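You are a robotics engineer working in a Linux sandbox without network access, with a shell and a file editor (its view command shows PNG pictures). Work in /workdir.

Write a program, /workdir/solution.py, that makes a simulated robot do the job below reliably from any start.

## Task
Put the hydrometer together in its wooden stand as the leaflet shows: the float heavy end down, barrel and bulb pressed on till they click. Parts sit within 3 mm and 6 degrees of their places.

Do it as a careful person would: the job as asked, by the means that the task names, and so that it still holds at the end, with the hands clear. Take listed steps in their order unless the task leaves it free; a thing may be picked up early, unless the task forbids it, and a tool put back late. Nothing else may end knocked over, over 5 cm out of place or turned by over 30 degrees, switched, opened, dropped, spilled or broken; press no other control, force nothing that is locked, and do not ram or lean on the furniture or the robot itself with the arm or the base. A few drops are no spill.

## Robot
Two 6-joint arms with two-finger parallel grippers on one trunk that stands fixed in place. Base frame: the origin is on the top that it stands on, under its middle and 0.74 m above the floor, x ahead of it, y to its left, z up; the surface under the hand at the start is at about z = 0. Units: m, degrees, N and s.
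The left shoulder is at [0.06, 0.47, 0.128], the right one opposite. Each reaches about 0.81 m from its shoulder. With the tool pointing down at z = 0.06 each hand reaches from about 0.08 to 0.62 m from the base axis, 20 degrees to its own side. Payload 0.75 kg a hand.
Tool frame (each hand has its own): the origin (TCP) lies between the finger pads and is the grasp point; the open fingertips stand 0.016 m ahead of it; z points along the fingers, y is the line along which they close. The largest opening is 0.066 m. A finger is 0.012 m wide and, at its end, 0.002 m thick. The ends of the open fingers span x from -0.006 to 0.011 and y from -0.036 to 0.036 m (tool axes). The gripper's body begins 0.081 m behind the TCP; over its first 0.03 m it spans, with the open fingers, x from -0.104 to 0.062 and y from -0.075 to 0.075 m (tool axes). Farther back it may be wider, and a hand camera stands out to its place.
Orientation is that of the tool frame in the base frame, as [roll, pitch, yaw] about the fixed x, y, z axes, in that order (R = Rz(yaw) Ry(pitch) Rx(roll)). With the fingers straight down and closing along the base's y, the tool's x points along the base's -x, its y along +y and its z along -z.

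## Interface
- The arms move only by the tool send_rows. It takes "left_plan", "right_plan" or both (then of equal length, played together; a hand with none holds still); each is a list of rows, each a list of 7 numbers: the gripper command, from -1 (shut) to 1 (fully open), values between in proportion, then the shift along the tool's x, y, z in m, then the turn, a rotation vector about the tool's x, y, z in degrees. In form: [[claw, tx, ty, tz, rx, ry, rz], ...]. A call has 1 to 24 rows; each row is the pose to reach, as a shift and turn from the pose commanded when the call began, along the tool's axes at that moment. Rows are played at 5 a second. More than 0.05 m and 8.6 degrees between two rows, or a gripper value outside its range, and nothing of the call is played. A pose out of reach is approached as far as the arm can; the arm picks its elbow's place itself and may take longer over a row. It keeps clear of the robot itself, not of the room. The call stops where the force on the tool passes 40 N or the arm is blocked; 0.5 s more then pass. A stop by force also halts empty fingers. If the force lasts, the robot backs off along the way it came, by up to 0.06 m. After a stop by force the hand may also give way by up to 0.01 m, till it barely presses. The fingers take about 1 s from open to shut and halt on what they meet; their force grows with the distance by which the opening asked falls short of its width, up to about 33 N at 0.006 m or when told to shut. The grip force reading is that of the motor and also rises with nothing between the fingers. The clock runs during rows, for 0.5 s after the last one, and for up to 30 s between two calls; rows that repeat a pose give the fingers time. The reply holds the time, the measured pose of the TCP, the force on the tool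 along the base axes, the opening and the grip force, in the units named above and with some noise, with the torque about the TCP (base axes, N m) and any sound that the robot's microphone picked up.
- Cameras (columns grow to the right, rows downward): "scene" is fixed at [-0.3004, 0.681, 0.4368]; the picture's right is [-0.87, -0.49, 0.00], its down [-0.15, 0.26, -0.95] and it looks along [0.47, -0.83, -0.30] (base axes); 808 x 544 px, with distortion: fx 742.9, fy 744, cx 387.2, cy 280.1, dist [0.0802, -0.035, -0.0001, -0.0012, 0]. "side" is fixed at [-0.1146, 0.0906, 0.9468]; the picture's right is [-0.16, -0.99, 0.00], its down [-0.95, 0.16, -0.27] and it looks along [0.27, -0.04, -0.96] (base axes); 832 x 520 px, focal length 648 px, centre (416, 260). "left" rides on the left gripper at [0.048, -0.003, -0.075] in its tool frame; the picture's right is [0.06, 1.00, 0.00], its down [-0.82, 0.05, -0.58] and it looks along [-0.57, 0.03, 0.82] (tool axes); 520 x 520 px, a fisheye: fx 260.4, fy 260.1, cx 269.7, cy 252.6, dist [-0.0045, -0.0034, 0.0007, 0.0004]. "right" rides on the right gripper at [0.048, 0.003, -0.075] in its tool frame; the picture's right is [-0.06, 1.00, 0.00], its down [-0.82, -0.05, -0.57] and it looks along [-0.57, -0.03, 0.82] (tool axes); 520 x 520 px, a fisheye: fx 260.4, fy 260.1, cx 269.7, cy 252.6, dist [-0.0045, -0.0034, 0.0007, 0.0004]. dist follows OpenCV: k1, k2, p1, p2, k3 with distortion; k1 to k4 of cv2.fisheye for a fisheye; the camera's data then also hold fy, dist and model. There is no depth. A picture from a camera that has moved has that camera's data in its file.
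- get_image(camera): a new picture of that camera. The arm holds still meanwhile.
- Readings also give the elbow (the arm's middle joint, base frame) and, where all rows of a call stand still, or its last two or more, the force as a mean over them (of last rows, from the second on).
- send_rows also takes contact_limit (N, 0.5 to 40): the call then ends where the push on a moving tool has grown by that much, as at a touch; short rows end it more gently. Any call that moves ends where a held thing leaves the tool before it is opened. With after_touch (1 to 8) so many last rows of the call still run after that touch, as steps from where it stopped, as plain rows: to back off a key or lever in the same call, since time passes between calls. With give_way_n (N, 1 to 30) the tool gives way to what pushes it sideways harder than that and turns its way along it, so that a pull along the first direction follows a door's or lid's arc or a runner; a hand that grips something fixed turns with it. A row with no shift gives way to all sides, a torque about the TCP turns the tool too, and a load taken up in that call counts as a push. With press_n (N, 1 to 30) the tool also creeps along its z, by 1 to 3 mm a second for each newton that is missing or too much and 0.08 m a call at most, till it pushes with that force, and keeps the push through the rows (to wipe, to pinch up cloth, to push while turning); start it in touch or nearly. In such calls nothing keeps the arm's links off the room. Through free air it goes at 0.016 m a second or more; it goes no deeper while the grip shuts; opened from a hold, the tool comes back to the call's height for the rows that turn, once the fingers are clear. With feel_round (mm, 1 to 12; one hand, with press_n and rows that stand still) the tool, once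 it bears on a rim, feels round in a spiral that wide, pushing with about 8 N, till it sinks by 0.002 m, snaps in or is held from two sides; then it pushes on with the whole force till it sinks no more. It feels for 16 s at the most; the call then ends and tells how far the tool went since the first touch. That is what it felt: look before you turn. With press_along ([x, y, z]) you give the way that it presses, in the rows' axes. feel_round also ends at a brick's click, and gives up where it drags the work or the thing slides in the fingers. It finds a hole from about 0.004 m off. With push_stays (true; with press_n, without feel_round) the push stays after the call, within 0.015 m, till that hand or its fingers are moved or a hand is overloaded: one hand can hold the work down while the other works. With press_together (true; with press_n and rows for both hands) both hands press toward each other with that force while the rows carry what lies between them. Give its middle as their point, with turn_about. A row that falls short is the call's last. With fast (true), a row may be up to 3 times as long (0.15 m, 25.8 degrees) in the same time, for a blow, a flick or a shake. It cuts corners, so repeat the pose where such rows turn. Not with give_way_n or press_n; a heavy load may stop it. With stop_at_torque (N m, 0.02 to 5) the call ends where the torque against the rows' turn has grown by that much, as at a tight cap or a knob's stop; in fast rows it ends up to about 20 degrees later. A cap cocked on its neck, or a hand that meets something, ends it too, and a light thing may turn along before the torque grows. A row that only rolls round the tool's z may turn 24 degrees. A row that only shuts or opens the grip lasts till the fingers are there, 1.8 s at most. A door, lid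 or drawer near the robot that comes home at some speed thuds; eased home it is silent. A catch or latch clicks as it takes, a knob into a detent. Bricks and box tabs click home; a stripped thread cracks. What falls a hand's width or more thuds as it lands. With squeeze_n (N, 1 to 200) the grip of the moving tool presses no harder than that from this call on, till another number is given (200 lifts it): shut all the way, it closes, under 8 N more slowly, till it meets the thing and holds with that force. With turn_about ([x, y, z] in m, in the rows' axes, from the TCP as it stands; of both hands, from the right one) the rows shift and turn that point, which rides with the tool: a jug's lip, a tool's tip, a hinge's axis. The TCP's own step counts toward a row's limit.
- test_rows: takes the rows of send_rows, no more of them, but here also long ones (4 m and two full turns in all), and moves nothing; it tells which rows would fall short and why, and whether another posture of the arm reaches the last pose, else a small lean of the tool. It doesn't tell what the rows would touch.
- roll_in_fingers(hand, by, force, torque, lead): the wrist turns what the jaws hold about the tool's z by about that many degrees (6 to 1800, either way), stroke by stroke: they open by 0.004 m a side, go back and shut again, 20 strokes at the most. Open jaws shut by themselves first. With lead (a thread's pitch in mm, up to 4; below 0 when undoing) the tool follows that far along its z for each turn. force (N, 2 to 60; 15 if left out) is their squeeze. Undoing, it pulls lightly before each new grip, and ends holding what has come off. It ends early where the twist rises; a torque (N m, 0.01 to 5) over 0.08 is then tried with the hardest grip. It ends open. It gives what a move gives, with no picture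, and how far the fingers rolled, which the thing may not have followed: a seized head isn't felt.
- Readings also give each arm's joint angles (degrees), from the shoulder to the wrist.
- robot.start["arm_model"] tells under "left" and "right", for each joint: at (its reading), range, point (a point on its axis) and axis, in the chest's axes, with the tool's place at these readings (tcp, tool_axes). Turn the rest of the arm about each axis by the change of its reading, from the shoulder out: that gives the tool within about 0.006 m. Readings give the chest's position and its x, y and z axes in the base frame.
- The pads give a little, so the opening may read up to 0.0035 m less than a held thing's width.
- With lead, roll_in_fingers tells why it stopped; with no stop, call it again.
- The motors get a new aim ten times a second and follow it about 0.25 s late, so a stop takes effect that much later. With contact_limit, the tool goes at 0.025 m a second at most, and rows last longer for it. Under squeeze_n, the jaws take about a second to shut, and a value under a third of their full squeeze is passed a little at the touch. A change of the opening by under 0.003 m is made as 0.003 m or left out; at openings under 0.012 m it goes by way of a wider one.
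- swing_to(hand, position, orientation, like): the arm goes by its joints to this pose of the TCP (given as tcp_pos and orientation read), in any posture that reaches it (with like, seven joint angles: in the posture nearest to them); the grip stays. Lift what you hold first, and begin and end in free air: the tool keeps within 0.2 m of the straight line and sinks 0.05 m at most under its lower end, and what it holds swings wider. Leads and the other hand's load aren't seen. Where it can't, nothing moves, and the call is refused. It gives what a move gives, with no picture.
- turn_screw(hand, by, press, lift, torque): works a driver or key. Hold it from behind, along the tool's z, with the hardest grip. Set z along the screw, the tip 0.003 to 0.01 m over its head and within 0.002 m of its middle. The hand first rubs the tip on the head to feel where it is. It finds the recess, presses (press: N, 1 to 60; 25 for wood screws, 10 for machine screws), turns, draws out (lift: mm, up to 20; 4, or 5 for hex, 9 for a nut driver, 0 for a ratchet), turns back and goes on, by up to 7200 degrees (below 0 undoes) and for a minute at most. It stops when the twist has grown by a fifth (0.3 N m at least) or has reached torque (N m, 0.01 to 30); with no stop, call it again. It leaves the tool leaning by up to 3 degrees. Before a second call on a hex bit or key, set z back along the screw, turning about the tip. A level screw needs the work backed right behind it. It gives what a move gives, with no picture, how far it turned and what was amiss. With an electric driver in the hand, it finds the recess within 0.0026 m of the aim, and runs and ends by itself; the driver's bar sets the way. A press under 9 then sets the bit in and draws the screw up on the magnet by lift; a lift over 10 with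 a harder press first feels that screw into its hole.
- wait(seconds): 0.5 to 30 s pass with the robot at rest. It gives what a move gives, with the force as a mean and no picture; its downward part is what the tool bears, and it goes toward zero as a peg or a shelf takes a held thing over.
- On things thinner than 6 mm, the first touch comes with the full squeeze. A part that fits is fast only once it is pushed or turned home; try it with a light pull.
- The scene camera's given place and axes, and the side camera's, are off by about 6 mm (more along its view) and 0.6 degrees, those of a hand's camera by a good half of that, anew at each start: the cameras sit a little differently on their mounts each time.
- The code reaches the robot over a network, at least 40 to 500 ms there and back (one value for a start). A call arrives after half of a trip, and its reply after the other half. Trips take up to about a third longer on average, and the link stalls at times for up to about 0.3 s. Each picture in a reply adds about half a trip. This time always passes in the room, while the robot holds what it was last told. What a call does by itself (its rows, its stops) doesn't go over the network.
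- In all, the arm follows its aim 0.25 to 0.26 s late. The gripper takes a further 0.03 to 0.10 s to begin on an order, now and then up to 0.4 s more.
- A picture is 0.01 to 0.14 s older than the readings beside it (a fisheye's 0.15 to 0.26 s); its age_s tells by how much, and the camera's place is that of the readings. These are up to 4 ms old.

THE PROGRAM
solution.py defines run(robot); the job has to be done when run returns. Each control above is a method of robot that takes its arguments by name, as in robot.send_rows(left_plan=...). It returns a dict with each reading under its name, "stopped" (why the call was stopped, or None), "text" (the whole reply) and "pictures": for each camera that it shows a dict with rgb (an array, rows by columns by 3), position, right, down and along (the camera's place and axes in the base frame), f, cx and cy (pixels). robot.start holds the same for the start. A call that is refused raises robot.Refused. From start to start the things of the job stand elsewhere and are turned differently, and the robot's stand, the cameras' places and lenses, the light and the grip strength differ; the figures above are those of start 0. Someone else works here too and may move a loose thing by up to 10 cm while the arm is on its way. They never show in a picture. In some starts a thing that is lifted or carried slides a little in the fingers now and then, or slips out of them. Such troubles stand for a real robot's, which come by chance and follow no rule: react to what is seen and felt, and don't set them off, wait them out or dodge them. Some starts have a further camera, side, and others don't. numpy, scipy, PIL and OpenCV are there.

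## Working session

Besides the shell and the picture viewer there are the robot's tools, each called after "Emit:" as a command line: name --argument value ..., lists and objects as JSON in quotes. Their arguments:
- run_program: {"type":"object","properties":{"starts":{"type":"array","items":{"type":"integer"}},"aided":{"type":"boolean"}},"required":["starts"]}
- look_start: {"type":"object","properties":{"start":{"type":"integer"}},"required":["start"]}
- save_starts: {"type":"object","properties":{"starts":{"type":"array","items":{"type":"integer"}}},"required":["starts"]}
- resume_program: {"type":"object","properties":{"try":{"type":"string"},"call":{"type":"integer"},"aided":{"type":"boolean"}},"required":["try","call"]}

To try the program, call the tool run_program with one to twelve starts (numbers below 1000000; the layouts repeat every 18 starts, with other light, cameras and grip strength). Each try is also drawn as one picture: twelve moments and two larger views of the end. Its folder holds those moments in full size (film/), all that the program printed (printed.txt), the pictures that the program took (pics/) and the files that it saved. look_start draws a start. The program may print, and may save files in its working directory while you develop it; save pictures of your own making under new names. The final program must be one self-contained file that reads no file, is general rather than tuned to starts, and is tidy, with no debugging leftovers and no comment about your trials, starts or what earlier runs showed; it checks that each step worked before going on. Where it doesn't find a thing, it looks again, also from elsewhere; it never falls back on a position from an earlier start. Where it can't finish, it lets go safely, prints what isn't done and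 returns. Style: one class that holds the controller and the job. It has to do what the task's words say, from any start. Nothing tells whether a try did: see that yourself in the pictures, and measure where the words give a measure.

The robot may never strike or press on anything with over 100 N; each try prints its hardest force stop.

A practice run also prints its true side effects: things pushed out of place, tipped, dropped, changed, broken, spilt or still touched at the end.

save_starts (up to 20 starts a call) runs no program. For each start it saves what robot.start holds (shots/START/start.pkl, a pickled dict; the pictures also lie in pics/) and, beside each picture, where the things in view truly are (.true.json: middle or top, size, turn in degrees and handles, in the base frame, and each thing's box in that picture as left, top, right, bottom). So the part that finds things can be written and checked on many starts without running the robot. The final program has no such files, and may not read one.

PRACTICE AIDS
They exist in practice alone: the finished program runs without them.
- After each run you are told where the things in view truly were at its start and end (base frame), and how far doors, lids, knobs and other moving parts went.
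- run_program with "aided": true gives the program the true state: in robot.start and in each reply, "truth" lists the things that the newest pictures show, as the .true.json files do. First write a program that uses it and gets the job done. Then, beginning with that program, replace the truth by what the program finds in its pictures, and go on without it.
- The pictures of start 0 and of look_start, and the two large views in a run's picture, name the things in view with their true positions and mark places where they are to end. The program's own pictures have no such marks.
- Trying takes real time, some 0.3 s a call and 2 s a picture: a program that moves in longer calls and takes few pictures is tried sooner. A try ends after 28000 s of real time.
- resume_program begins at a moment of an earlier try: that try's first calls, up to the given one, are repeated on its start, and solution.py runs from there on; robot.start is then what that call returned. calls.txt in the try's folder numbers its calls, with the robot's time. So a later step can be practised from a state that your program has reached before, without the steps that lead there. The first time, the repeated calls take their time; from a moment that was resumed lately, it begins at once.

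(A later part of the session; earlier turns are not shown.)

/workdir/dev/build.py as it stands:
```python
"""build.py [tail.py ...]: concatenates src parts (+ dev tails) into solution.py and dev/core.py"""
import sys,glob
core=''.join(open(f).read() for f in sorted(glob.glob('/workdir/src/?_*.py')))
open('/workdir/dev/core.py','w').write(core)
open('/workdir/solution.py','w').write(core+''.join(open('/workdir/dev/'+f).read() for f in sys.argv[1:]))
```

```bash
cd /workdir && sed -n 1270,1670p solution.py
```

```text
    def grasp(self, name):
        """Closes a hand on a part. The flat pads centre what they meet and lay the part's axis in their own plane."""
        choice = self.hover(name)
        hand, arm, site = choice.hand, self.arms[choice.hand], choice.site
        arm.wide = choice.opening
        try:
            self.approach(hand, name, lambda: self.pose(name) @ choice.grip)
        except Trouble:
            if not self.entered(name):
                self.forget(name)
            raise
        self.set_opening(hand, 0, squeeze_n=STEPS[name].squeeze)
        if not .55 * site.width < arm.opening < site.width + 6 * MM:
            raise Trouble('the fingers did not close on the %s' % name)
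        arm.shut, arm.site, arm.release, arm.misses = arm.opening, site, choice.release, 0
        held = inverse(self.pose(hand)) @ self.pose(name) @ shift(0, 0, site.place[Z, 3])
        held = frame(swung(held, held[:3, Z] * (1, 0, 1)), held[:3, 3] * (1, 0, 1))
        self.assume(name, shift(0, -site.place[Y, 3], 0) @ held @ shift(0, 0, -site.place[Z, 3]),
                    spread(1.5, .5, 1.5, .7, 3, .7), hand)
        return hand

    def check_hold(self, hand, name):
        """Measures anew how a part sits in the fingers, and how its host stands."""
        arm = self.arms[hand]
        if arm.opening < .6 * arm.shut:
            raise Trouble('the %s has slipped out' % name)
        arm.misses = arm.misses + 1 if self.look(hand).seen[name] is False else 0
        if arm.misses:
            raise Trouble('the %s is not seen in the fingers' % name)

    def pick(self, name):
        hand = self.grasp(name)
        if not self.entered(name):
            self.glide(hand, shift(0, 0, STEPS[name].lift) @ self.pose(hand), .005)
        self.loosen(name, spread(.5, .5, .5, 1, 2, 1))
        self.check_hold(hand, name)
        return hand

    def withdraw(self, hand, moves):
        """Shifts the tool by the first of some moves that the arm has room for, if any."""
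        exits = shift(*moves.T) @ self.pose(hand)
        usable = self.room_at(hand, exits, self.arms[hand].opening, ROOM + MAST + ARM_FEET)[1] > 0
        if usable.any():
            self.glide(hand, exits[usable.argmax()])

    def let_go(self, hand):
        """Opens the fingers and draws them back, or else up. What they held is taken to stay about where it was."""
        name = self.held(hand)
        if name:
            self.assume(name, self.pose(name), spread(3, 3, 3, 4, 4, 4))
        self.set_opening(hand, self.arms[hand].wide)
        ways = [unit((0, 0, up) - (1 - up) * self.pose(hand)[:3, Z]) for up in (0, .5, 1)]
        self.withdraw(hand, np.array([way * far for way in ways for far in (.06, .04)]))

    def set_down(self, hand, name):
        """Lays the held part on a free spot, so that it can be taken with a better grip."""
        grip, solids = inverse(self.things[name].pose), self.obstacles(hand)
        spots = np.array([(x, y * SIDE[hand], 0) for x in np.arange(.1, .33, .03) for y in np.arange(0, .33, .03)])
        spots = spots[np.argsort(-distance(solids[1:], spots + (0, 0, 5 * MM)))[:24]]
        rests = np.array([rest.poses[0] for rest in SIGNS[name].rests[:3] if rest.wobble < 5 or name == 'nozzle'])
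        rests = (rests[:, None] @ turn(Z, np.arange(0, 360, 5) * DEG)).reshape(-1, 4, 4)
        rests = rests[np.abs((rests @ grip)[:, Z, Y]) < .35]
        rests = rests[np.argsort((rests @ grip)[:, Z, Z])[:6]]
        middle = np.array([[0, 0, SIGNS[name].mark[0, Z] / (2 if name in RACKS else 1)]])
        rests = shift(*(apply(rests, middle)[:, 0] * (-1, -1, 0)).T) @ rests
        poses = shift(*spots.T)[:, None, None] @ turn(Z, np.arange(0, 360, 20) * DEG)[:, None] @ rests
        poses = poses.reshape(-1, 4, 4)
        ways = np.array([poses @ grip, shift(0, 0, .04) @ poses @ grip, poses @ grip @ shift(0, 0, -.06)])
        costs = self.way_costs(hand, ways, self.arms[hand].wide, solids, finger_solids=solids[1:])
        costs, best = costs + self.random.random(len(poses)), Record(cost=np.inf)
        for index in np.argsort(costs)[:min(20, np.isfinite(costs).sum())]:
            cost = costs[index] + min(self.choose_grip(name, poses[index]).cost, 20)
            if cost < best.cost:
                best = Record(cost=cost, pose=poses[index])
            if cost < 3.5:
                break
        if best.cost == np.inf:
            raise Trouble('there is no place to put the %s down' % name)
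        self.travel(hand, self.angles_for(hand, shift(0, 0, .04) @ best.pose @ grip))
        self.look(hand)
        self.glide(hand, shift(0, 0, 10 * MM) @ best.pose @ inverse(self.things[name].pose))
        self.lower(hand, name, best.pose, -2 * MM)
        self.let_go(hand)
        self.look(hand, [name])

    # ------------------------------------------------------------ putting a part in its place

    def aligned(self, name, seat):
        """The tool's pose that has the held part's axis on that of a frame, with its foot at the origin."""
        return frame(swung(self.pose(name), seat[:3, Z]), seat[:3, 3]) @ inverse(self.things[name].pose)

    def foot(self, name, axis):
        return (inverse(axis) @ self.pose(name))[:3, 3]

    def entered(self, name):
        pose = inverse(self.seated(name, STEPS[name].entry)) @ self.pose(name)
        return pose[Z, 3] < -4 * MM and length(pose[:2, 3]) < 5 * MM and pose[Z, Z] > np.cos(12 * DEG)

    def mouth(self, hand, name):
        """The frame at which a part enters its host, turned so that the fingers close along its y axis."""
        mouth = self.seated(name, STEPS[name].entry)
        across = (inverse(mouth) @ self.pose(hand))[:2, Y]
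        return mouth @ turn(Z, np.arctan2(-across[X], across[Y]))

    def lower(self, hand, name, axis, end, stride=2 * MM):
        """Lowers the held part step by step, steering its foot along a frame's z axis. False if it meets something."""
        arm, foot = self.arms[hand], self.foot(name, axis)
        behind, free = 0, np.inf
        while foot[Z] > end:
            drop = min(stride, max(foot[Z] - end, 2 * MM))
            self.nudge(hand, axis[:3, :3] @ np.r_[-foot[:2], -drop])
            before, foot = foot, self.foot(name, axis)
            behind = max(0, behind + drop - before[Z] + foot[Z])
            if before[Z] - foot[Z] > .7 * drop:
                behind, free = behind / 2, arm.force[Z]
            if behind > 13 * MM or behind > 3.5 * MM and arm.force[Z] > free + 3.5:
                return False
        return True

    def back_off(self, hand, name, axis, height):
        """Lifts the held part off what it touched. It ends by coming down a little, which takes up the joints' play."""
        self.shaken()
        for rise in (height + 8 * MM, height):
            self.glide(hand, self.aligned(name, axis @ shift(0, 0, rise)), .005)

    def shaken(self):
        """A touch may have tilted what already stands in the stand."""
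        for name, thing in self.things.items():
            if thing.carrier in MODELS:
                self.loosen(name, WOBBLE * (.3 if name == 'nozzle' else 1))

    def drop_in(self, hand, name, offset):
        """Brings the held part's foot straight down into its host."""
        task = STEPS[name]
        self.glide(hand, self.aligned(name, self.mouth(hand, name) @ shift(0, 0, 14 * MM)))
        for end in (5 * MM, max(task.release - task.entry, -5 * MM)):
            self.check_hold(hand, name)
            if not self.lower(hand, name, self.mouth(hand, name) @ shift(*offset, 0), end):
                return False
        return True

    def hook_on(self, hand, name, offset):
        """Brings a snug mouth over a neck: tilted, its low edge catches behind the neck, and then it is set upright."""
        for foot in HOOK_STARTS:
            self.glide(hand, self.aligned(name, self.mouth(hand, name) @ foot))
        for end in (7 * MM, -3 * MM):
            self.check_hold(hand, name)
            self.lower(hand, name, self.mouth(hand, name) @ HOOK_LINE @ shift(*offset, 0), end)
        for foot in HOOK_ENDS:
            self.glide(hand, self.aligned(name, self.mouth(hand, name) @ foot))
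            if self.foot(name, self.mouth(hand, name))[Z] > MM:
                return False
        return self.entered(name)

    def enter(self, hand, name):
        """Carries the held part to its host and into it. After each touch on the rim it lifts, looks and aims anew."""
        task, grip = STEPS[name], inverse(self.things[name].pose)
        spin = self.place_options(hand, name, grip[None], self.arms[hand].wide)[0][0]
        self.travel(hand, self.angles_for(hand, self.seated(name, task.entry + 25 * MM) @ spin @ grip))
        for touches, offset in enumerate(PECKS * task.play):
            if touches or name == 'bulb':
                self.disturbed(name)
            self.check_hold(hand, name)
            if (self.hook_on if name == 'bulb' else self.drop_in)(hand, name, offset) or 'snap' in self.heard:
                return True
            self.back_off(hand, name, self.mouth(hand, name), 16 * MM)
        return False

    def slide_down(self, hand, name):
        """Lowers a part that fits loosely as far as the fingers can follow it."""
        release = self.arms[hand].release
        for _ in range(4):
            self.lower(hand, name, self.seated(name, 0), release, 5 * MM)
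            height = self.foot(name, self.seated(name, 0))[Z]
            if height < release + 5 * MM:
                return
            self.back_off(hand, name, self.seated(name, 0), height + 6 * MM)
            self.check_hold(hand, name)

    def plumb(self, hand, name):
        """Lowers a part until it hangs right over the place that it will sink to, with the fingers off the rim."""
        task = STEPS[name]
        fingertips = apply(inverse(self.things[name].pose), finger_balls(0)[:, :3])[:, Z].min()
        release = task.entry - fingertips + 6 * MM
        self.lower(hand, name, self.seated(name, 0), release + 13 * MM, 5 * MM)
        for patience in np.linspace(.6, 1.4, 6):
            self.check_hold(hand, name)
            drift = self.mouth(hand, name)[:3, :3] @ (FLOAT_DRIFT * (1, SIDE[hand], 1))
            axis = shift(*self.seated(name, task.seat)[:3, 3] - (0, 0, task.seat) - drift)
            self.lower(hand, name, axis, release)
            if length(self.foot(name, axis)[:2]) < patience * MM:
                return
            self.back_off(hand, name, axis, release + 9 * MM)
        self.lower(hand, name, axis, release)

    def push(self, hand, name):
        """Pushes harder and harder until the joint clicks, each joint aimed so that the push stays straight."""
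        arm, seat = self.arms[hand], self.seated(name, STEPS[name].seat)
        goal = self.angles_for(hand, self.aligned(name, shift(*self.pose('stand')[:2, 3], seat[Z, 3])))
        eased = goal + arm.sag
        for force in range(-3, 31, 3):
            aim = eased - jacobian(hand, goal)[Z] * force / STIFFNESS
            pushed = self.play(hand, np.linspace(arm.aim, aim, 4)[[1, 2, 3, 3]])
            if 'snap' in self.heard or not pushed or self.foot(name, seat)[Z] < -4 * MM or arm.force[Z] > 33:
                break
        self.play(hand, np.linspace(arm.aim, arm.angles + arm.sag, 3)[[1, 2, 2]])

    def press(self, hand, name):
        for _ in range(3):
            self.push(hand, name)
            if 'snap' in self.heard:
                return
            self.shaken()
            self.disturbed(name)
            self.check_hold(hand, name)
        if self.entered(name):
            self.let_go(hand)
        raise Trouble('the %s did not click' % name)

    def well_held(self, hand, name):
        """The camera has the part in sight, and the arm can take it to its place with this grip."""
        arm, held, task = self.arms[hand], self.things[name].pose, STEPS[name]
        (least, _, most), lean = task.leans, np.arctan2(-held[X, Z], -held[Z, Z])
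        return (arm.misses < 3 and any(site is arm.site for site in task.sites)
                and least - 15 * DEG < lean < most + 15 * DEG
                and self.place_options(hand, name, inverse(held)[None], arm.wide)[1][0] < np.inf)

    def insert(self, hand, name):
        """Puts the held part in its place, or down for a new grip if it does not go in with this one."""
        self.heard = ''
        if not (self.entered(name) or self.well_held(hand, name) and self.enter(hand, name)):
            return self.set_down(hand, name)
        {'nozzle': self.slide_down, 'collar': self.slide_down, 'float': self.plumb}.get(name, self.press)(hand, name)
        self.let_go(hand)
        self.shaken()
        self.confirm(hand, name)

    def confirm(self, hand, name):
        """Checks, from elsewhere too if need be, that a part sits in its place. If not, it counts as loose again."""
        task, left = STEPS[name], self.things[name].pose
        seat = self.seated(name, task.seat)
        spin = np.arctan2(*(inverse(seat) @ left)[[Y, X], X])
        self.assume(name, shift(0, 0, task.seat) @ turn(Z, spin), spread(1, 1, 1, 1.5, 1.5, 20), task.host)
        for azimuth in (None, 150 * DEG, 210 * DEG, 180 * DEG):
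            if azimuth:
                hand = self.view_spot(SIDE, apply(seat, SIGNS[name].mark)[0], .13, 50 * DEG, azimuth) or hand
            if self.look(hand).seen[name] and abs(self.foot(name, self.seated(name, task.seat))[Z]) < 3 * MM:
                self.done.append(name)
                return
        self.assume(name, left, spread(2, 2, 15, 3, 3, 10))
        raise Trouble('the %s is not seen in its place' % name)

    # ------------------------------------------------------------ setting parts right in their places

    def pinch(self, name, ways, costs):
        """Closes a hand lightly on a part that is in its place. Of some ways, each beginning with a grip, the best."""
        ways = np.array([ways[0] @ shift(0, 0, -.05), *ways])
        costs = {one: costs + self.way_costs(one, ways, OPENING, self.obstacles(one, (name,))) for one in SIDE}
        hand = min(SIDE, key=lambda one: costs[one].min())
        if costs[hand].min() == np.inf:
            raise Trouble('the %s cannot be reached in its place' % name)
        before, grip = ways[:2, costs[hand].argmin()]
        offset = shift(*-self.pose(name)[:3, 3]) @ grip
        self.engage(hand)
        self.set_opening(hand, OPENING)
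        self.travel(hand, self.angles_for(hand, before))
        self.approach(hand, name, lambda: shift(*self.pose(name)[:3, 3]) @ offset)
        self.set_opening(hand, 0, squeeze_n=3)
        self.arms[hand].wide = OPENING
        return hand

    def collar_miss(self):
        """The least turn that points a corner of the collar to the stand's front, as seen from aslant above."""
        hand = self.view_spot(SIDE, self.pose('collar')[:3, 3], .16, 25 * DEG, (180 + 50 * self.setbacks) * DEG)
        if not hand or not self.look(hand).seen['collar']:
            raise Trouble('the collar is not seen on the barrel')
        corner = (inverse(self.pose('stand')) @ self.pose('collar'))[:2, X]
        return -np.arctan2(corner[Y], corner[X]) % (60 * DEG) - 30 * DEG

    def square_collar(self):
        """The collar spins as it slides down the barrel, so it is turned from the side to lie as the leaflet shows."""
        azimuths, leans = combinations(range(0, 360, 6), range(50, 91, 5)) * DEG
        grips = shift(*SIGNS['collar'].mark[0]) @ pointing(azimuths, leans) @ inverse(shift(*PAD))
        for _ in range(5):
            miss = self.collar_miss()
            if abs(miss) < SQUARE:
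                return True
            ways = [self.pose('collar') @ turn(Z, miss * share) @ grips for share in (0, .5, 1)]
            hand = self.pinch('collar', ways + [ways[-1] @ shift(0, 0, -.05)], np.abs(leans - 60 * DEG))
            collar = self.pose('collar')
            self.things['collar'].pose = self.things['collar'].pose @ turn(Z, miss)
            self.loosen('collar', spread(.5, .5, .5, 1, 1, 10))
            self.glide(hand, self.pose('collar') @ inverse(collar) @ self.pose(hand))
            self.let_go(hand)
            self.shaken()
        raise Trouble('the collar does not stay as it is turned')

    def leaning(self):
        """How far the bulb's middle is from the stand's axis, as seen from two sides."""
        self.shaken()
        for azimuth in (135 * DEG, 225 * DEG):
            hand = self.view_spot(SIDE, self.pose('stand')[:3, 3] + (0, 0, .14), .16, 30 * DEG, azimuth)
            if not hand or False in map(self.look(hand).seen.get, SNAPPING):
                raise Trouble('the hydrometer does not look whole')
        return (apply(self.pose('bulb'), SIGNS['bulb'].mark)[0] - self.pose('stand')[:3, 3]) * (1, 1, 0)

    def straighten(self):
        """The snapped joints keep any slight tilt. A light pinch across the lean sets the bulb over the stand."""
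        site = STEPS['bulb'].sites[0]
        azimuths, leans = combinations(range(0, 360, 10), range(-40, 61, 10)) * DEG
        grips = pointing(azimuths, leans) @ inverse(site.pad)
        for _ in range(6):
            miss = self.leaning()
            if length(miss) < UPRIGHT:
                return True
            middle = (self.pose('bulb') @ site.place)[:3, 3] - miss * min(1, 4 * MM / length(miss))
            askew = 1 - (grips[:, :3, Y] @ unit(miss)) ** 2
            self.let_go(self.pinch('bulb', [shift(*middle) @ grips], 6 * askew + np.abs(leans - 20 * DEG)))
        raise Trouble('the hydrometer leans in its stand')

    # ------------------------------------------------------------ the job

    def lose(self, hand, name):
        """A part has left the fingers. Over its host it may have stayed there or sunk into its place."""
        if length(self.foot(name, self.seated(name, 0))[:2]) > 8 * MM:
            self.forget(name)
        self.let_go(hand)
        if name in self.things and name not in SNAPPING:
            self.confirm(hand, name)

    def recover(self):
        """After trouble: frees the hands from wherever they are. A part that is still held is kept."""
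        self.shaken()
        for hand, arm in self.arms.items():
            name = self.held(hand)
            if name:
                self.set_opening(hand, 0)
                if arm.opening < .6 * arm.shut:
                    self.lose(hand, name)
                elif not self.entered(name):
                    self.withdraw(hand, np.array([(0, 0, .02), (0, 0, .01)]))
            elif self.pose(hand)[Z, 3] < .27:
                self.let_go(hand)

    def persist(self, action, tries):
        """Repeats an action until it gets through without trouble and says that it is done."""
        troubled = False
        for attempt in range(tries):
            self.setbacks = attempt
            try:
                if troubled:
                    troubled = False
                    self.recover()
                if action():
                    return True
            except (Trouble, self.robot.Refused) as trouble:
                print('Trouble:', trouble)
                troubled = True
                if isinstance(trouble, Missing):
                    break
        return False

    def mount(self, name):
        if name not in self.done:
            holder = self.things[name].carrier if name in self.things else None
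            self.insert(holder if holder in SIDE else self.pick(name), name)
        return name in self.done

    def retire(self, hand):
        """Leaves what a hand still holds on the table or on its host, and takes the hand out of the way."""
        name = self.held(hand)
        if name and self.entered(name):
            self.let_go(hand)
        elif name:
            self.set_down(hand, name)
        self.travel(hand, self.parking(hand))
        return True

    def work(self):
        """Takes the steps in their order. One that fails ends the work, unless the later ones can do without it."""
        steps = [('the %s is not in its place' % name, partial(self.mount, name), 10, True) for name in PARTS]
        steps.insert(0, ('the parts are not all found', self.survey, 2, True))
        steps.insert(4, ('the collar is not turned as the leaflet shows', self.square_collar, 3, False))
        steps.append(('the hydrometer is not seen to stand upright', self.straighten, 3, False))
        undone = [words for words, *_ in steps]
        for words, action, tries, needed in steps:
            if self.persist(action, tries):
                undone.remove(words)
            elif needed:
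                break
        for hand in SIDE:
            if not self.persist(partial(self.retire, hand), 3):
                undone.append('the %s hand is not put away' % hand)
        print('Not done: ' + '; '.join(undone) if undone else 'The hydrometer is assembled.')


def run(robot):
    Assembler(robot).work()
```

```bash
cd /workdir; ls runs/062_start266 | head; head -5 runs/062_start266/calls.txt | cut -c1-400; for s in 266 272 271; do echo == $s; grep -n -i -E "stop|reach|short|block|refus" runs/062_start$s/calls.txt | cut -c1-400; cat runs/062_start$s/printed.txt; done; cat dev/ps.py
```

```text
calls.txt
film
film.png
pics
printed.txt
solution.py
1 2.6 s send_rows
2 5.3 s send_rows
3 6.3 s swing_to
4 8.2 s send_rows
5 10.2 s send_rows
== 266
Trouble: the right arm was held up
The hydrometer is assembled.
== 272
Trouble: the left arm was held up
Trouble: the right arm was held up
The hydrometer is assembled.
== 271
Trouble: there is no free way for the left arm
The hydrometer is assembled.
"""ps.py RUN:START i j k..: contact sheet of the program's own pictures (by order)"""
import sys,cv2,glob,numpy as np; from plot import grid
r,s=sys.argv[1].split(':'); fs=sorted((f for f in glob.glob('/workdir/runs/%03d_start%s/pics/*.png'%(int(r),s)) if not f.split('/')[-1].startswith('000')),key=lambda f:int(f.split('/')[-1].split('_')[0]))
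ims=[]
for n in map(int,sys.argv[2:]):
    im=cv2.imread(fs[n-1]); im=(255*(im/255.)**.7).astype(np.uint8)[75:405,105:435]; im=cv2.resize(im,(495,495),interpolation=cv2.INTER_CUBIC)
    cv2.putText(im,'%d %s'%(n,fs[n-1].split('/')[-1]),(5,25),0,.7,(0,255,255),2); ims.append(im)
cv2.imwrite('/workdir/v/a.png',grid(ims,4))
```

View /workdir/runs/062_start272/film.png

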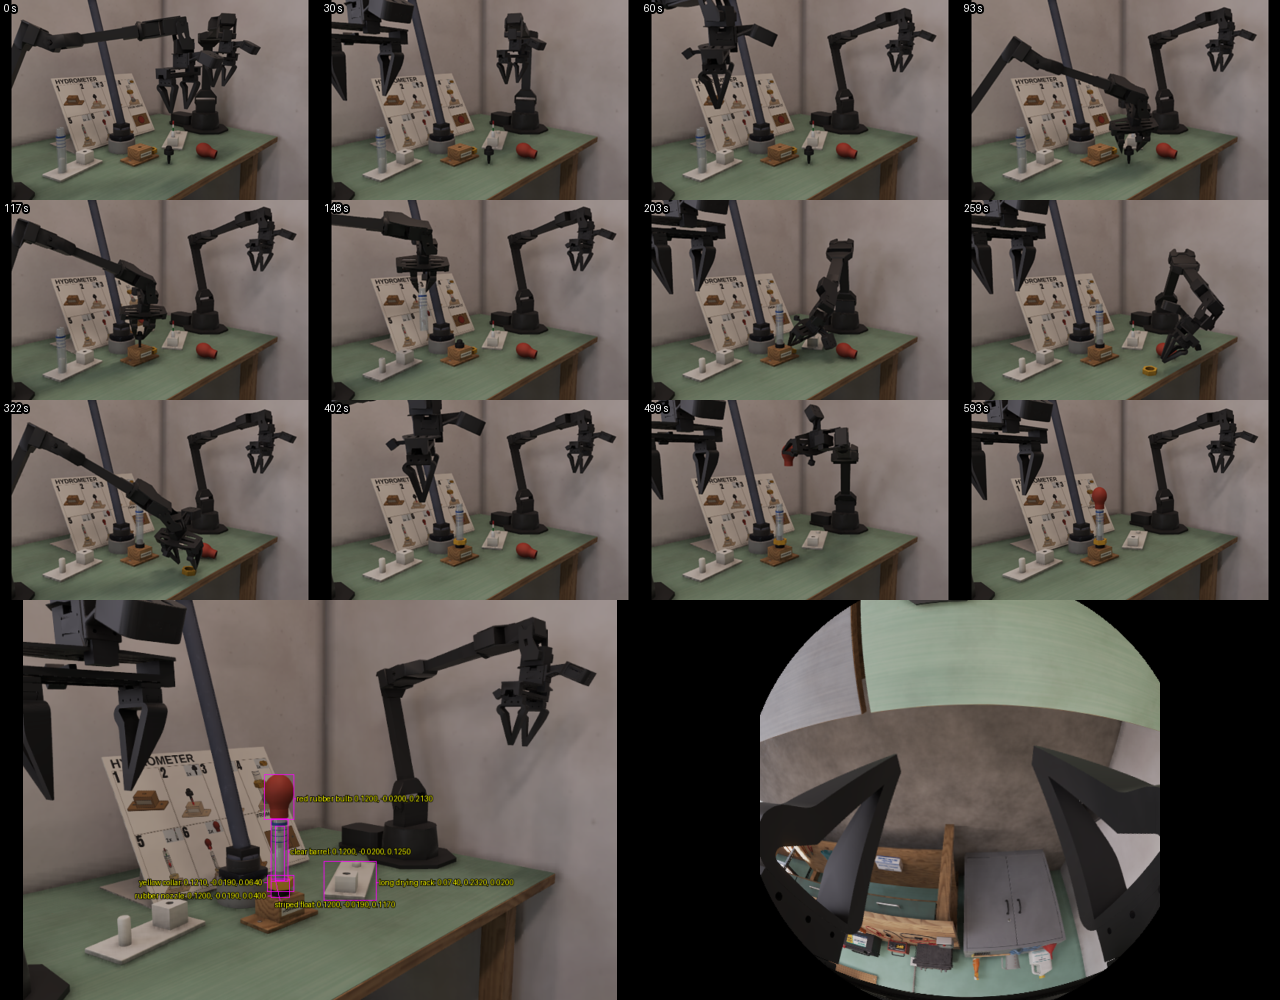

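```bash
cd /workdir && cat dev/t3.py && python dev/build.py t3.py && tail -5 solution.py
```

```text
import pickle, time, traceback, functools
np.set_printoptions(precision=1, suppress=True, linewidth=200)
TRUE = {'nozzle': 'rubber nozzle', 'collar': 'yellow collar', 'float': 'striped float', 'barrel': 'clear barrel', 'bulb': 'red rubber bulb',
        'leaflet': 'leaflet', 'short rack': 'drying rack', 'long rack': 'long drying rack'}
MID = dict(nozzle=.0295, barrel=.0675, collar=.007, float=.0475, bulb=.036)
LOG = open('log.txt', 'w', buffering=1)


def log(*a, **k):
    print(*a, file=LOG, **k)


class Recorder:
    def __init__(self, robot):
        self.robot, self.start, self.Refused, self.calls = robot, robot.start, robot.Refused, 0
        self.truth = {t['name']: t for t in robot.start.get('truth') or []}
        self.time, self.fresh = 0, {}

    def __getattr__(self, name):
        def call(**k):
            r = getattr(self.robot, name)(**k)
            self.calls += 1
            self.time = r.get('time', self.time)
            if name == 'get_image': self.fresh = {t['name']: t for t in r.get('truth') or []}
            self.truth.update({t['name']: t for t in r.get('truth') or []})
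            odd = [(a, b) for a, b in r.items() if 'allow a turn' not in a and not a.startswith(('left_', 'right_', 'chest', 'text', 'truth', 'pictures', 'stopped', 'time', 'taken', 'stops so'))]
            if r.get('stopped') or odd:
                log('  !! call', self.calls, 't', self.time, r.get('stopped'), odd)
            return r
        return call


class Debug(Assembler):
    count, depth, views, fits = 0, 0, [], {}

    def match(self, view, name, *a):
        fit = super().match(view, name, *a)
        if fit and (len(a) == 2 or fit.support > float(self.fits.get(name, '0/').split('/')[0])): self.fits[name] = '%.2f/%.0f' % (fit.support, fit.strain)
        return fit

    def look(self, hand, wanted=()):
        self.fits = {}
        before = pickle.dumps((self.things, self.arms, self.doubt, self.done))
        v = super().look(hand, wanted); R = self.robot; self.count += 1
        im = cv2.resize((255 * (v.picture['rgb'][:, :, ::-1] / 255.) ** .7).astype(np.uint8), None, fx=2, fy=2, interpolation=cv2.INTER_CUBIC)
        for n in self.things:
            if n == 'leaflet': continue
            e = self.visible_edges(v, n, self.expected(hand, n).pose, self.others(v, n))
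            for u in e.pixels[e.shown]: cv2.circle(im, tuple(int(a * 16) for a in (u + .5) * 2 - .5), 14, (255, 0, 255) if v.seen[n] else (0, 0, 255), -1, shift=4)
        cv2.imwrite('look%02d.jpg' % self.count, im, [cv2.IMWRITE_JPEG_QUALITY, 85])
        pickle.dump(dict(before=before, hand=hand, wanted=wanted, picture=v.picture, truth=R.fresh), open('look%02d.pkl' % self.count, 'wb'))
        s = ' '.join((n[0] + 'r' if 'rack' in n else n[:3]) + {True: '+', False: '-'}[s] + (self.fits.get(n, '') if n in PARTS else '') for n, s in v.seen.items() if s is not None and (n in self.things or n in wanted))
        n = self.held(hand); extra = ''
        if n and TRUE[n] in R.fresh:
            t = R.fresh[TRUE[n]]; T = self.pose(n); host = STEPS[n].host
            err = apply(T, np.array([[0, 0, MID[n]]]))[0] - t['centre']
            if host in MID and TRUE[host] in R.fresh and host in self.things:
                err = err - (apply(self.pose(host), np.array([[0, 0, MID[host]]]))[0] - R.fresh[TRUE[host]]['centre'])
                extra = ' htilt %.1f/%.1f' % (np.degrees(np.arccos(min(1, self.pose(host)[2, 2]))), R.fresh[TRUE[host]]['tilt'])
            extra = ' err %s tilt %.1f/%.1f' % (err / MM, np.degrees(np.arccos(T[2, 2])), t['tilt']) + extra
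        log('  ' * self.depth + 'L%d c%d %s %s%s' % (self.count, R.calls, hand[0], s, extra))
        return v

    def nudge(self, hand, move, *a):
        super().nudge(hand, move, *a)
        n = self.held(hand)
        if n and (self.in_enter or self.in_plumb) and not self.in_hook_on:
            seat = self.seated(n, STEPS[n].entry if self.in_enter else STEPS[n].seat)
            if self.in_plumb: seat = shift(*seat[:3, 3])
            out = (inverse(seat) @ self.camera(hand))[:2, 3]
            foot = self.foot(n, seat @ turn(Z, np.arctan2(out[1], out[0]))) / MM
            if foot[2] < 3 or self.in_plumb and foot[2] < 55: log('  ' * self.depth + '. foot', n, foot, 'F %.1f' % self.arms[hand].force[2])

    def leaning(self):
        m = super().leaning(); t = self.robot.truth
        log('  ' * self.depth + 'lean', m / MM, *([np.array(t[TRUE[n]]['centre']) / MM for n in ('nozzle', 'bulb')] if t else []))
        return m

    def collar_miss(self):
        m = super().collar_miss(); t = self.robot.truth
        log('  ' * self.depth + 'collar miss %.1f' % (m / DEG), 'true %.0f' % (-t[TRUE['collar']]['yaw'] % 60 - 30) if t else '')
        return m

    def play(self, hand, aims, **options):
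        ok = super().play(hand, aims, **options)
        n = self.held(hand)
        if self.in_hook_on: log('  ' * self.depth + '. foot', self.foot(n, self.mouth(hand, n)) / MM, 'tilt %.1f' % np.degrees(np.arccos(self.pose(n)[2, 2])), 'F', self.arms[hand].force)
        if 0: log('  ' * self.depth + '. pad', (inverse(self.pose('collar')) @ self.pose(hand) @ shift(*PAD))[:3, 3] / MM, 'F', self.arms[hand].force, 'w %.1f' % (self.arms[hand].opening / MM))
        if self.in_push: log('  ' * self.depth + '. tool', self.pose(hand)[:3, 3] / MM, 'foot', self.foot(n, self.seated(n, STEPS[n].seat)) / MM if n else '', 'F', self.arms[hand].force, 'w %.1f' % (self.arms[hand].opening / MM))
        return ok

    def choose_grip(self, name, pose, *a, **k):
        c = super().choose_grip(name, pose, *a, **k)
        if c.cost < np.inf:
            T = pose @ c.grip
            log('  ' * self.depth + 'grip', name, a, c.hand, 'c%.1f site %.0f/%.0f lean %.0f az %.0f open %.0f at' % (c.cost, c.site.place[2, 3] / MM, c.site.place[1, 3] / MM, np.degrees(np.arccos(-c.grip[2, 2])), np.degrees(np.arctan2(T[1, 2], T[0, 2])), c.opening / MM), pose[:3, 3] / MM)
        else: log('  ' * self.depth + 'grip', name, a, 'NONE', pose[:3, 3] / MM)
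        return c

    in_square_collar = in_enter = in_hook_on = in_push = in_plumb = False


def traced(name):
    plain = getattr(Debug, name)

    def method(self, *a, **k):
        log('  ' * self.depth + '> %s %s c%d t%.0f' % (name, ' '.join(x for x in a if isinstance(x, str)), self.robot.calls, self.robot.time))
        self.depth += 1; setattr(self, 'in_' + name, True)
        try:
            return plain(self, *a, **k)
        except Trouble as t:
            if not getattr(t, 'told', 0): log('  ' * self.depth + 'TROUBLE', t, 'c%d' % self.robot.calls); t.told = 1
            raise
        finally:
            self.depth -= 1; setattr(self, 'in_' + name, False)
    setattr(Debug, name, method)


for _name in 'survey find pick set_down insert enter push hook_on slide_down confirm recover straighten plumb retire square_collar pinch'.split():
    if hasattr(Debug, _name): traced(_name)


def run(robot):
    R = Recorder(robot); A = Debug(R); t = time.process_time()
    try:
        A.work()
    except Exception:
        traceback.print_exc(); traceback.print_exc(file=LOG)
    log('END calls', R.calls, 'time', R.time, 'looks', A.count, 'cpu %.0f' % (time.process_time() - t), A.done)
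    try:
        A.work()
    except Exception:
        traceback.print_exc(); traceback.print_exc(file=LOG)
    log('END calls', R.calls, 'time', R.time, 'looks', A.count, 'cpu %.0f' % (time.process_time() - t), A.done)
```

Emit:
run_program --starts '[266,269,271,272]' --aided false

```text
start 266: the program ran to its end; ended at 489 s after 267 calls; force stops 0; side effects: none; picture: runs/063_start266/film.png
truly, at the start (base frame, m): rubber nozzle middle [0.092, 0.082, 0.03], turned 123.0 degrees; yellow collar middle [0.142, -0.331, 0.007], turned -76.0 degrees; striped float middle [0.254, -0.173, 0.056], turned -93.0 degrees; clear barrel middle [0.199, 0.314, 0.076], turned -75.0 degrees; red rubber bulb middle [0.103, -0.096, 0.023], turned -168.0 degrees; leaflet middle [0.442, 0.051, 0.133], turned -98.0 degrees; long drying rack middle [0.25, -0.258, 0.02], turned -93.0 degrees; drying rack middle [0.21, 0.271, 0.025], turned -75.0 degrees
truly, at the end (base frame, m): rubber nozzle middle [0.18, 0.02, 0.04], turned -177.0 degrees; yellow collar middle [0.18, 0.02, 0.064], turned -149.0 degrees; striped float middle [0.18, 0.021, 0.117], turned -60.0 degrees; clear barrel middle [0.18, 0.02, 0.125], turned 5.0 degrees; red rubber bulb middle [0.18, 0.02, 0.213], turned -84.0 degrees; drying rack middle [0.21, 0.271, 0.025], turned -75.0 degrees; long drying rack middle [0.25, -0.258, 0.02], turned -93.0 degrees; leaflet middle [0.442, 0.051, 0.133], turned -98.0 degrees
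The hydrometer is assembled.

start 269: the program ran to its end; ended at 689 s after 378 calls; force stops 0; side effects: none; picture: runs/063_start269/film.png
truly, at the start (base frame, m): rubber nozzle middle [0.225, 0.146, 0.03], turned 129.0 degrees; yellow collar middle [-0.002, -0.168, 0.007], turned 160.0 degrees; striped float middle [0.178, -0.165, 0.056], turned -77.0 degrees; clear barrel middle [0.031, 0.274, 0.076], turned -58.0 degrees; red rubber bulb middle [0.104, 0.002, 0.023], turned 136.0 degrees; leaflet middle [0.455, 0.089, 0.133], turned -70.0 degrees; long drying rack middle [0.197, -0.248, 0.02], turned -77.0 degrees; drying rack middle [0.055, 0.236, 0.025], turned -58.0 degrees
truly, at the end (base frame, m): rubber nozzle middle [0.181, 0.02, 0.04], turned 122.0 degrees; yellow collar middle [0.182, 0.019, 0.064], turned 91.0 degrees; striped float middle [0.181, 0.02, 0.117], turned -89.0 degrees; clear barrel middle [0.181, 0.02, 0.125], turned 61.0 degrees; red rubber bulb middle [0.181, 0.02, 0.213], turned -54.0 degrees; long drying rack middle [0.197, -0.248, 0.02], turned -77.0 degrees; leaflet middle [0.455, 0.089, 0.133], turned -70.0 degrees; drying rack middle [0.055, 0.236, 0.025], turned -58.0 degrees
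Trouble: the nozzle has moved
The hydrometer is assembled.

start 271: the program ran to its end; ended at 454 s after 289 calls; force stops 0; side effects: none; picture: runs/063_start271/film.png
truly, at the start (base frame, m): rubber nozzle middle [0.25, -0.071, 0.03], turned -109.0 degrees; yellow collar middle [0.152, -0.044, 0.013], turned 2.0 degrees; striped float middle [0.16, -0.135, 0.056], turned -90.0 degrees; clear barrel middle [0.186, 0.289, 0.076], turned -88.0 degrees; red rubber bulb middle [0.042, -0.167, 0.023], turned -165.0 degrees; leaflet middle [0.468, -0.068, 0.133], turned -87.0 degrees; long drying rack middle [0.16, -0.22, 0.02], turned -90.0 degrees; drying rack middle [0.187, 0.244, 0.025], turned -88.0 degrees
truly, at the end (base frame, m): rubber nozzle middle [0.18, 0.02, 0.04], turned -76.0 degrees; yellow collar middle [0.179, 0.02, 0.064], turned -89.0 degrees; striped float middle [0.18, 0.019, 0.117], turned -109.0 degrees; clear barrel middle [0.18, 0.02, 0.125], turned -24.0 degrees; red rubber bulb middle [0.18, 0.02, 0.213], turned 26.0 degrees; drying rack middle [0.186, 0.245, 0.025], turned -88.0 degrees; long drying rack middle [0.16, -0.22, 0.02], turned -90.0 degrees; leaflet middle [0.468, -0.068, 0.133], turned -87.0 degrees
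The hydrometer is assembled.

start 272: the program ran to its end; ended at 583 s after 361 calls; force stops 0; side effects: none; picture: runs/063_start272/film.png
truly, at the start (base frame, m): rubber nozzle middle [0.217, 0.019, 0.03], turned 17.0 degrees; yellow collar middle [0.115, 0.038, 0.015], turned -49.0 degrees; striped float middle [0.119, 0.158, 0.056], turned 122.0 degrees; clear barrel middle [0.037, -0.259, 0.076], turned 101.0 degrees; red rubber bulb middle [0.273, 0.152, 0.023], turned 13.0 degrees; long drying rack middle [0.075, 0.231, 0.02], turned 122.0 degrees; drying rack middle [0.028, -0.215, 0.025], turned 101.0 degrees
truly, at the end (base frame, m): rubber nozzle middle [0.12, -0.02, 0.04], turned 17.0 degrees; yellow collar middle [0.119, -0.019, 0.064], turned 30.0 degrees; striped float middle [0.119, -0.019, 0.117], turned 110.0 degrees; clear barrel middle [0.12, -0.02, 0.125], turned 21.0 degrees; red rubber bulb middle [0.12, -0.02, 0.213], turned 46.0 degrees; long drying rack middle [0.074, 0.232, 0.02], turned 122.0 degrees
Trouble: the fingers did not close on the collar
Trouble: the collar has slipped out
The hydrometer is assembled.
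```

```bash
cd /workdir && grep -n -E "!!|TROUBLE" runs/063_start*/log.txt | cut -c1-260; echo; sed -n '/> pick collar/,/> square_collar/p' runs/063_start272/log.txt | cut -c1-200 | head -120; for s in 266 272; do echo == $s; awk '{printf "%s:%s%s ", $1, $2, ($4=="get_image"?"*":"")} END{print ""}' runs/062_start$s/calls.txt | fold -w 220; done
```

```text
runs/063_start266/log.txt:53:  !! call 103 t 206.2 None [('heard', 'snap')]
runs/063_start266/log.txt:138:  !! call 252 t 453.0 None [('heard', 'snap')]
runs/063_start269/log.txt:21:  TROUBLE the nozzle has moved c43
runs/063_start269/log.txt:81:  !! call 152 t 312.6 None [('heard', 'snap')]
runs/063_start269/log.txt:183:  !! call 361 t 648.4 None [('heard', 'snap')]
runs/063_start271/log.txt:54:  !! call 108 t 186.0 None [('heard', 'snap')]
runs/063_start271/log.txt:143:  !! call 274 t 421.6 None [('heard', 'snap')]
runs/063_start272/log.txt:54:  !! call 106 t 178.8 None [('heard', 'snap')]
runs/063_start272/log.txt:65:  TROUBLE the fingers did not close on the collar c123
runs/063_start272/log.txt:73:  TROUBLE the collar has slipped out c138
runs/063_start272/log.txt:193:  !! call 344 t 540.8 None [('heard', 'snap')]

> pick collar c110 t184
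  grip collar () NONE [114.8  30.9   8.9]
  grip collar () left c2.4 site 12/18 lean 40 az -171 open 28 at [114.8  30.9   8.9]
  L27 c115 l sta+ lr+ noz+0.96/1 col+0.91/0 flo+1.00/0
  L28 c117 l sta+ lr+ noz+0.97/0 col+0.94/0
  L29 c121 l sta+ lr+ noz+0.98/1 col+0.92/2
  TROUBLE the fingers did not close on the collar c123
> recover  c123 t214
> pick collar c125 t218
  grip collar () NONE [114.8  30.8   8.9]
  grip collar () left c2.4 site 12/18 lean 40 az -174 open 28 at [114.8  30.8   8.9]
  L30 c128 l sta+ lr+ noz+0.91/0 col+0.84/21 flo+0.96/1
  L31 c130 l sta+ lr+ noz+0.95/0 col+0.84/15
  L32 c135 l sta+ lr+ col+0.75/7
  TROUBLE the collar has slipped out c138
> recover  c138 t240
> pick collar c141 t245
  > find collar c141 t245
    L33 c145 l sta+ lr+ noz+0.93/0 bar+0.89/0 col+0.86/4 flo+0.86/0
  grip collar () NONE [106.7  31.2   4.8]
  grip collar () left c4.5 site 12/18 lean 40 az -175 open 28 at [106.7  31.2   4.8]
  L34 c149 l sta+ lr+ noz+0.94/0 col+0.92/3 flo+1.00/0
  L35 c151 l sta+ lr+ noz+0.97/0 col+0.95/0
  L36 c156 l sta+ col+0.97/0
  L37 c160 l lr+ sr+ col+0.80/9
> insert left collar c160 t284
  > set_down left collar c160 t284
    grip collar () left c4.2 site 11/0 lean 35 az -155 open 62 at [220. 240.   0.]
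    grip collar () left c4.1 site 11/0 lean 35 az -81 open 62 at [280. 300.   0.]
    grip collar () left c3.9 site 11/0 lean 40 az 89 open 62 at [220. 330.   0.]
    grip collar () left c4.0 site 11/0 lean 40 az -80 open 62 at [250. 300.   0.]
    grip collar () right c3.6 site 11/0 lean 30 az 104 open 62 at [310.   0.   0.]
    grip collar () left c4.1 site 11/0 lean 40 az -140 open 62 at [310. 330.   0.]
    grip collar () left c4.0 site 11/0 lean 35 az -153 open 62 at [220. 300.   0.]
    grip collar () right c3.7 site 11/0 lean 25 az 151 open 62 at [310.  30.   0.]
    grip collar () left c4.0 site 11/0 lean 35 az -114 open 62 at [310. 270.   0.]
    grip collar () right c3.7 site 11/0 lean 35 az 74 open 62 at [280.  30.   0.]
    grip collar () left c4.0 site 11/0 lean 45 az -86 open 62 at [280. 330.   0.]
    grip collar () left c4.1 site 11/0 lean 40 az -94 open 62 at [280. 300.   0.]
    grip collar () left c4.1 site 11/0 lean 40 az -69 open 62 at [280. 270.   0.]
    grip collar () left c4.1 site 11/0 lean 45 az -131 open 62 at [250. 270.   0.]
    grip collar () left c4.0 site 11/0 lean 35 az -115 open 62 at [310. 300.   0.]
    grip collar () left c4.0 site 11/0 lean 40 az -111 open 62 at [190. 270.   0.]
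    grip collar () left c4.1 site 11/0 lean 35 az 56 open 62 at [280. 300.   0.]
    grip collar () right c3.4 site 11/0 lean 30 az 74 open 62 at [310.  30.   0.]
    grip collar () left c4.0 site 11/0 lean 35 az 92 open 62 at [250. 300.   0.]
    grip collar () left c4.1 site 11/0 lean 40 az -81 open 62 at [310. 270.   0.]
    L38 c163 l sta+ lr+ noz+1.00/0 col+0.77/7
    L39 c175 l sta+ lr+ noz+1.00/0 col+0.97/3 flo+0.90/0
> pick collar c175 t318
  grip collar () right c3.9 site 11/0 lean 30 az 121 open 62 at [310.2  27.5   1.4]
  L40 c180 r lr+ col+0.86/2 flo+0.90/0 bul+0.93/0
  L41 c182 r lr+ col+0.77/1 flo+0.94/0 bul+0.93/0
  L42 c187 r lr+ col+0.72/1 flo+0.94/0 bul+0.90/0
  L43 c191 r lr+ col+0.82/1 bul+0.93/0
> insert right collar c191 t345
  > enter right collar c191 t345
    L44 c195 r sta+ lr+ sr+ noz+0.90/0 bar+0.83/1 col+0.82/0 flo+0.80/0
    L45 c197 r sta+ lr+ sr+ noz+0.92/0 bar+0.82/0 col+0.81/0 flo+0.81/0
    L46 c204 r sta+ lr+ sr+ noz+0.96/0 bar+0.86/0 col+0.83/0 flo+0.81/0
    . foot collar [0.5 0.  1.3] F 2.1
    . foot collar [0.4 0.4 1.2] F 2.5
    . foot collar [ 0.3 -0.1 -0.8] F 3.5
    . foot collar [ 0.4 -0.4 -3.6] F 2.7
    . foot collar [-0.5 -0.9 -6.2] F 2.2
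  > slide_down right collar c209 t365
  > confirm right collar c226 t386
    L47 c227 r sta+ lr+ sr+ bar+0.87/0 col+0.67/1 flo+0.89/0 bul+0.98/0
> square_collar  c227 t386
== 266
1:2.6 2:5.3 3:6.3 4:8.2 5:10.2 6:11.3 7:15.6 8:15.9* 9:24.6 10:24.9* 11:30.1 12:30.4* 13:34.6 14:38.8 15:39.2* 16:43.6 17:44.0* 18:48.7 19:49.0* 20:53.4 21:59.1 22:61.3 23:61.7* 24:69.1 25:71.3 26:77.0 27:79.2 28:79.5* 2
9:88.0 30:90.2 31:91.7 32:97.4 33:100.2 34:100.6* 35:102.8 36:103.1* 37:105.4 38:106.8 39:107.1* 40:110.2 41:111.4 42:113.2 43:115.4 44:115.7* 45:118.8 46:120.9 47:121.2* 48:123.2 49:123.6* 50:125.3 51:126.5 52:127.8 53:
129.0 54:130.3 55:130.6* 56:132.2 57:133.5 58:134.7 59:135.9 60:137.2 61:138.6 62:140.1 63:141.5 64:143.0 65:144.4 66:146.1 67:147.9 68:149.7 69:152.2 70:154.8 71:155.2* 72:157.8 73:162.3 74:162.6* 75:164.9 76:165.2* 77:
167.5 78:168.9 79:169.3* 80:171.3 81:172.6 82:175.8 83:176.2* 84:180.9 85:181.2* 86:182.9 87:183.2* 88:184.9 89:186.1 90:187.4 91:188.6 92:189.8 93:190.1* 94:191.8 95:193.0 96:194.3 97:195.9 98:197.6 99:199.3 100:201.0 1
01:202.6 102:204.3 103:205.9 104:207.6 105:209.2 106:210.9 107:213.5 108:213.9* 109:220.2 110:221.6 111:227.3 112:229.6 113:229.9* 114:231.8 115:233.1 116:235.8 117:237.9 118:239.3 119:239.7* 120:243.5 121:245.9 122:246.
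3* 123:248.7 124:249.0* 125:251.2 126:252.5 127:253.7 128:255.0 129:255.3* 130:258.6 131:260.0 132:262.4 133:262.7* 134:266.9 135:268.4 136:268.7* 137:270.7 138:271.0* 139:272.7 140:274.0 141:274.3* 142:276.0 143:277.2 1
44:278.5 145:279.7 146:281.0 147:282.3 148:283.6 149:284.8 150:286.2 151:287.7 152:289.1 153:290.6 154:292.1 155:293.5 156:294.9 157:296.3 158:297.8 159:299.2 160:300.7 161:302.1 162:303.6 163:305.1 164:306.5 165:307.8 1
66:309.4 167:312.1 168:312.4* 169:315.5 170:316.7 171:318.6 172:318.9* 173:325.2 174:327.2 175:328.8 176:334.5 177:337.7 178:339.6 179:339.9* 180:342.6 181:344.1 182:344.4* 183:347.8 184:349.0 185:351.7 186:353.8 187:356
.4 188:360.0 189:360.3* 190:367.2 191:369.8 192:373.5 193:379.2 194:379.6* 195:381.9 196:382.3* 197:384.6 198:385.9 199:386.2* 200:389.2 201:390.4 202:393.2 203:393.6* 204:396.3 205:398.6 206:398.9* 207:400.9 208:401.2* 
209:402.0* 210:403.6 211:404.8 212:406.0 213:407.3 214:408.6 215:409.8 216:411.3 217:412.7 218:414.2 219:415.6 220:417.1 221:418.5 222:420.0 223:421.4 224:422.8 225:424.3 226:425.6 227:426.0* 228:427.8 229:429.0 230:430.
2 231:431.5 232:432.7 233:434.0 234:435.2 235:437.1 236:439.8 237:440.3* 238:443.2 239:445.3 240:450.7 241:452.1 242:452.5* 243:454.8 244:455.1* 245:457.4 246:458.8 247:459.2* 248:461.2 249:462.5 250:465.1 251:465.4* 252
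:468.4 253:473.7 254:475.6 255:475.9* 256:479.3 257:481.0 258:481.3* 259:483.1 260:484.4 261:485.6 262:486.9 263:488.2 264:488.5* 265:490.2 266:491.7 267:492.9 268:494.2 269:495.4 270:497.1 271:498.8 272:500.2 273:501.8 
274:503.4 275:505.1 276:506.7 277:508.3 278:510.0 279:511.4 280:513.3 281:516.0 282:516.3* 283:519.5 284:519.8* 285:526.1 286:527.4 287:533.0 288:534.2 289:534.6* 290:540.8 291:542.0 292:543.3 
== 272
1:1.6 2:3.8 3:4.6 4:7.0 5:9.3 6:10.1 7:14.2 8:14.2* 9:24.3 10:24.4* 11:29.8 12:29.9* 13:33.5 14:37.5 15:37.6* 16:40.2 17:40.2* 18:44.6 19:44.7* 20:50.7 21:53.3 22:53.3* 23:60.0 24:62.6 25:68.0 26:70.6 27:70.6* 28:78.1 29
:80.7 30:81.8 31:87.2 32:89.0 33:89.0* 34:91.0 35:91.1* 36:93.0 37:94.2 38:95.2 39:96.1 40:96.2* 41:99.0 42:100.0 43:101.0 44:103.2 45:103.2* 46:105.0 47:106.2 48:106.2* 49:107.8 50:107.8* 51:109.1 52:110.1 53:111.1 54:1
12.0 55:113.0 56:113.1* 57:114.3 58:115.3 59:116.3 60:117.3 61:118.2 62:119.4 63:120.6 64:121.8 65:122.9 66:124.1 67:125.3 68:126.3 69:127.6 70:130.0 71:130.1* 72:131.9 73:134.7 74:134.7* 75:136.6 76:136.6* 77:138.4 78:1
39.4 79:139.5* 80:141.0 81:142.0 82:145.2 83:145.2* 84:148.3 85:150.2 86:150.3* 87:151.8 88:151.8* 89:153.1 90:154.1 91:155.0 92:156.0 93:156.1* 94:157.3 95:158.3 96:159.7 97:161.0 98:162.4 99:163.8 100:165.2 101:166.5 1
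02:167.7 103:169.1 104:171.4 105:171.5* 106:180.8 107:182.0 108:183.5 109:187.9 110:188.0* 111:189.9 112:190.0* 113:192.1 114:193.2 115:194.4 116:195.4 117:195.5* 118:197.5 119:198.5 120:200.1 121:201.1 122:202.7 123:205
.1 124:210.5 125:212.8 126:214.4 127:214.5* 128:222.4 129:225.6 130:225.6* 131:227.5 132:227.6* 133:229.4 134:230.6 135:231.6 136:232.8 137:232.8* 138:235.8 139:236.8 140:238.7 141:238.8* 142:246.1 143:247.7 144:247.9* 1
45:249.7 146:250.7 147:251.6 148:252.6 149:253.6 150:254.6 151:255.5 152:256.7 153:259.1 154:259.1* 155:266.1 156:268.1 157:269.3 158:273.7 159:273.7* 160:275.6 161:275.7* 162:277.5 163:278.5 164:279.4 165:280.4 166:280.
5* 167:283.5 168:284.5 169:287.6 170:288.6 171:290.3 172:292.7 173:297.0 174:302.4 175:303.7 176:305.3 177:305.4* 178:313.3 179:314.6 180:315.6 181:320.4 182:320.5* 183:322.4 184:322.4* 185:324.3 186:325.2 187:325.3* 188
:328.6 189:329.6 190:330.6 191:332.6 192:332.6* 193:334.8 194:337.7 195:339.2 196:339.3* 197:340.9 198:340.9* 199:342.2 200:343.2 201:343.3* 202:344.6 203:345.6 204:346.6 205:347.5 206:348.5 207:349.5 208:351.2 209:352.3
 210:353.5 211:354.7 212:355.9 213:357.0 214:358.2 215:359.4 216:360.6 217:361.7 218:362.9 219:364.1 220:365.2 221:366.4 222:367.4 223:368.6 224:370.9 225:371.0* 226:373.1 227:374.9 228:375.0* 229:376.5 230:378.9 231:380
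.5 232:380.6* 233:382.5 234:383.7 235:383.8* 236:387.4 237:388.4 238:389.8 239:391.6 240:393.9 241:395.9 242:396.0* 243:402.2 244:404.6 245:408.0 246:413.4 247:415.3 248:415.4* 249:417.3 250:417.3* 251:419.1 252:420.3 25
3:421.3 254:422.3 255:422.3* 256:425.0 257:426.0 258:428.5 259:428.6* 260:432.3 261:433.2 262:433.3* 263:434.8 264:434.8* 265:436.0 266:437.0 267:438.0 268:438.1* 269:439.3 270:440.2 271:441.2 272:442.2 273:443.2 274:444
.1 275:445.3 276:446.5 277:447.7 278:448.9 279:450.0 280:451.2 281:452.4 282:453.5 283:454.7 284:455.9 285:456.9 286:456.9* 287:458.2 288:459.2 289:460.1 290:461.1 291:462.1 292:463.1 293:464.0 294:465.2 295:466.2 296:46
7.8 297:469.1 298:469.2* 299:470.5 300:471.5 301:472.5 302:473.4 303:474.6 304:477.0 305:477.1* 306:479.6 307:482.4 308:482.4* 309:484.3 310:484.4* 311:486.4 312:487.6 313:487.6* 314:489.5 315:490.5 316:492.9 317:492.9* 
318:494.9 319:499.1 320:501.2 321:501.2* 322:504.0 323:505.2 324:505.2* 325:506.5 326:507.4 327:508.4 328:509.4 329:510.4 330:511.3 331:512.3 332:512.4* 333:513.7 334:514.7 335:515.7 336:516.6 337:517.6 338:519.0 339:521
.2 340:522.1 341:522.2* 342:525.0 343:526.4 344:526.5* 345:527.9 346:528.9 347:529.8 348:530.8 349:531.8 350:532.7 351:532.8* 352:534.1 353:535.1 354:536.0 355:537.0 356:538.0 357:539.0 358:540.3 359:541.7 360:542.9 361:
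544.1 362:545.4 363:546.8 364:548.2 365:549.5 366:550.9 367:552.3 368:553.5 369:554.7 370:556.4 371:556.5* 372:562.3 373:565.0 374:570.4 375:571.4 376:571.5* 377:577.5 378:578.4 379:583.8 380:584.8 381:584.9* 382:590.6 3
83:591.6 384:592.6 
```

```bash
cd /workdir && cat > solution.py <<'EOF'
def run(robot):
    print('stopped:', robot.start.get('stopped'))
    print([key for key in robot.start if 'reach' in key])
    print({key: robot.start[key] for key in robot.start if key.endswith(('width', 'contact_force'))})
EOF
cd dev && python ps.py 62:266 $(seq 25 44)
```

```text
(no output)
```

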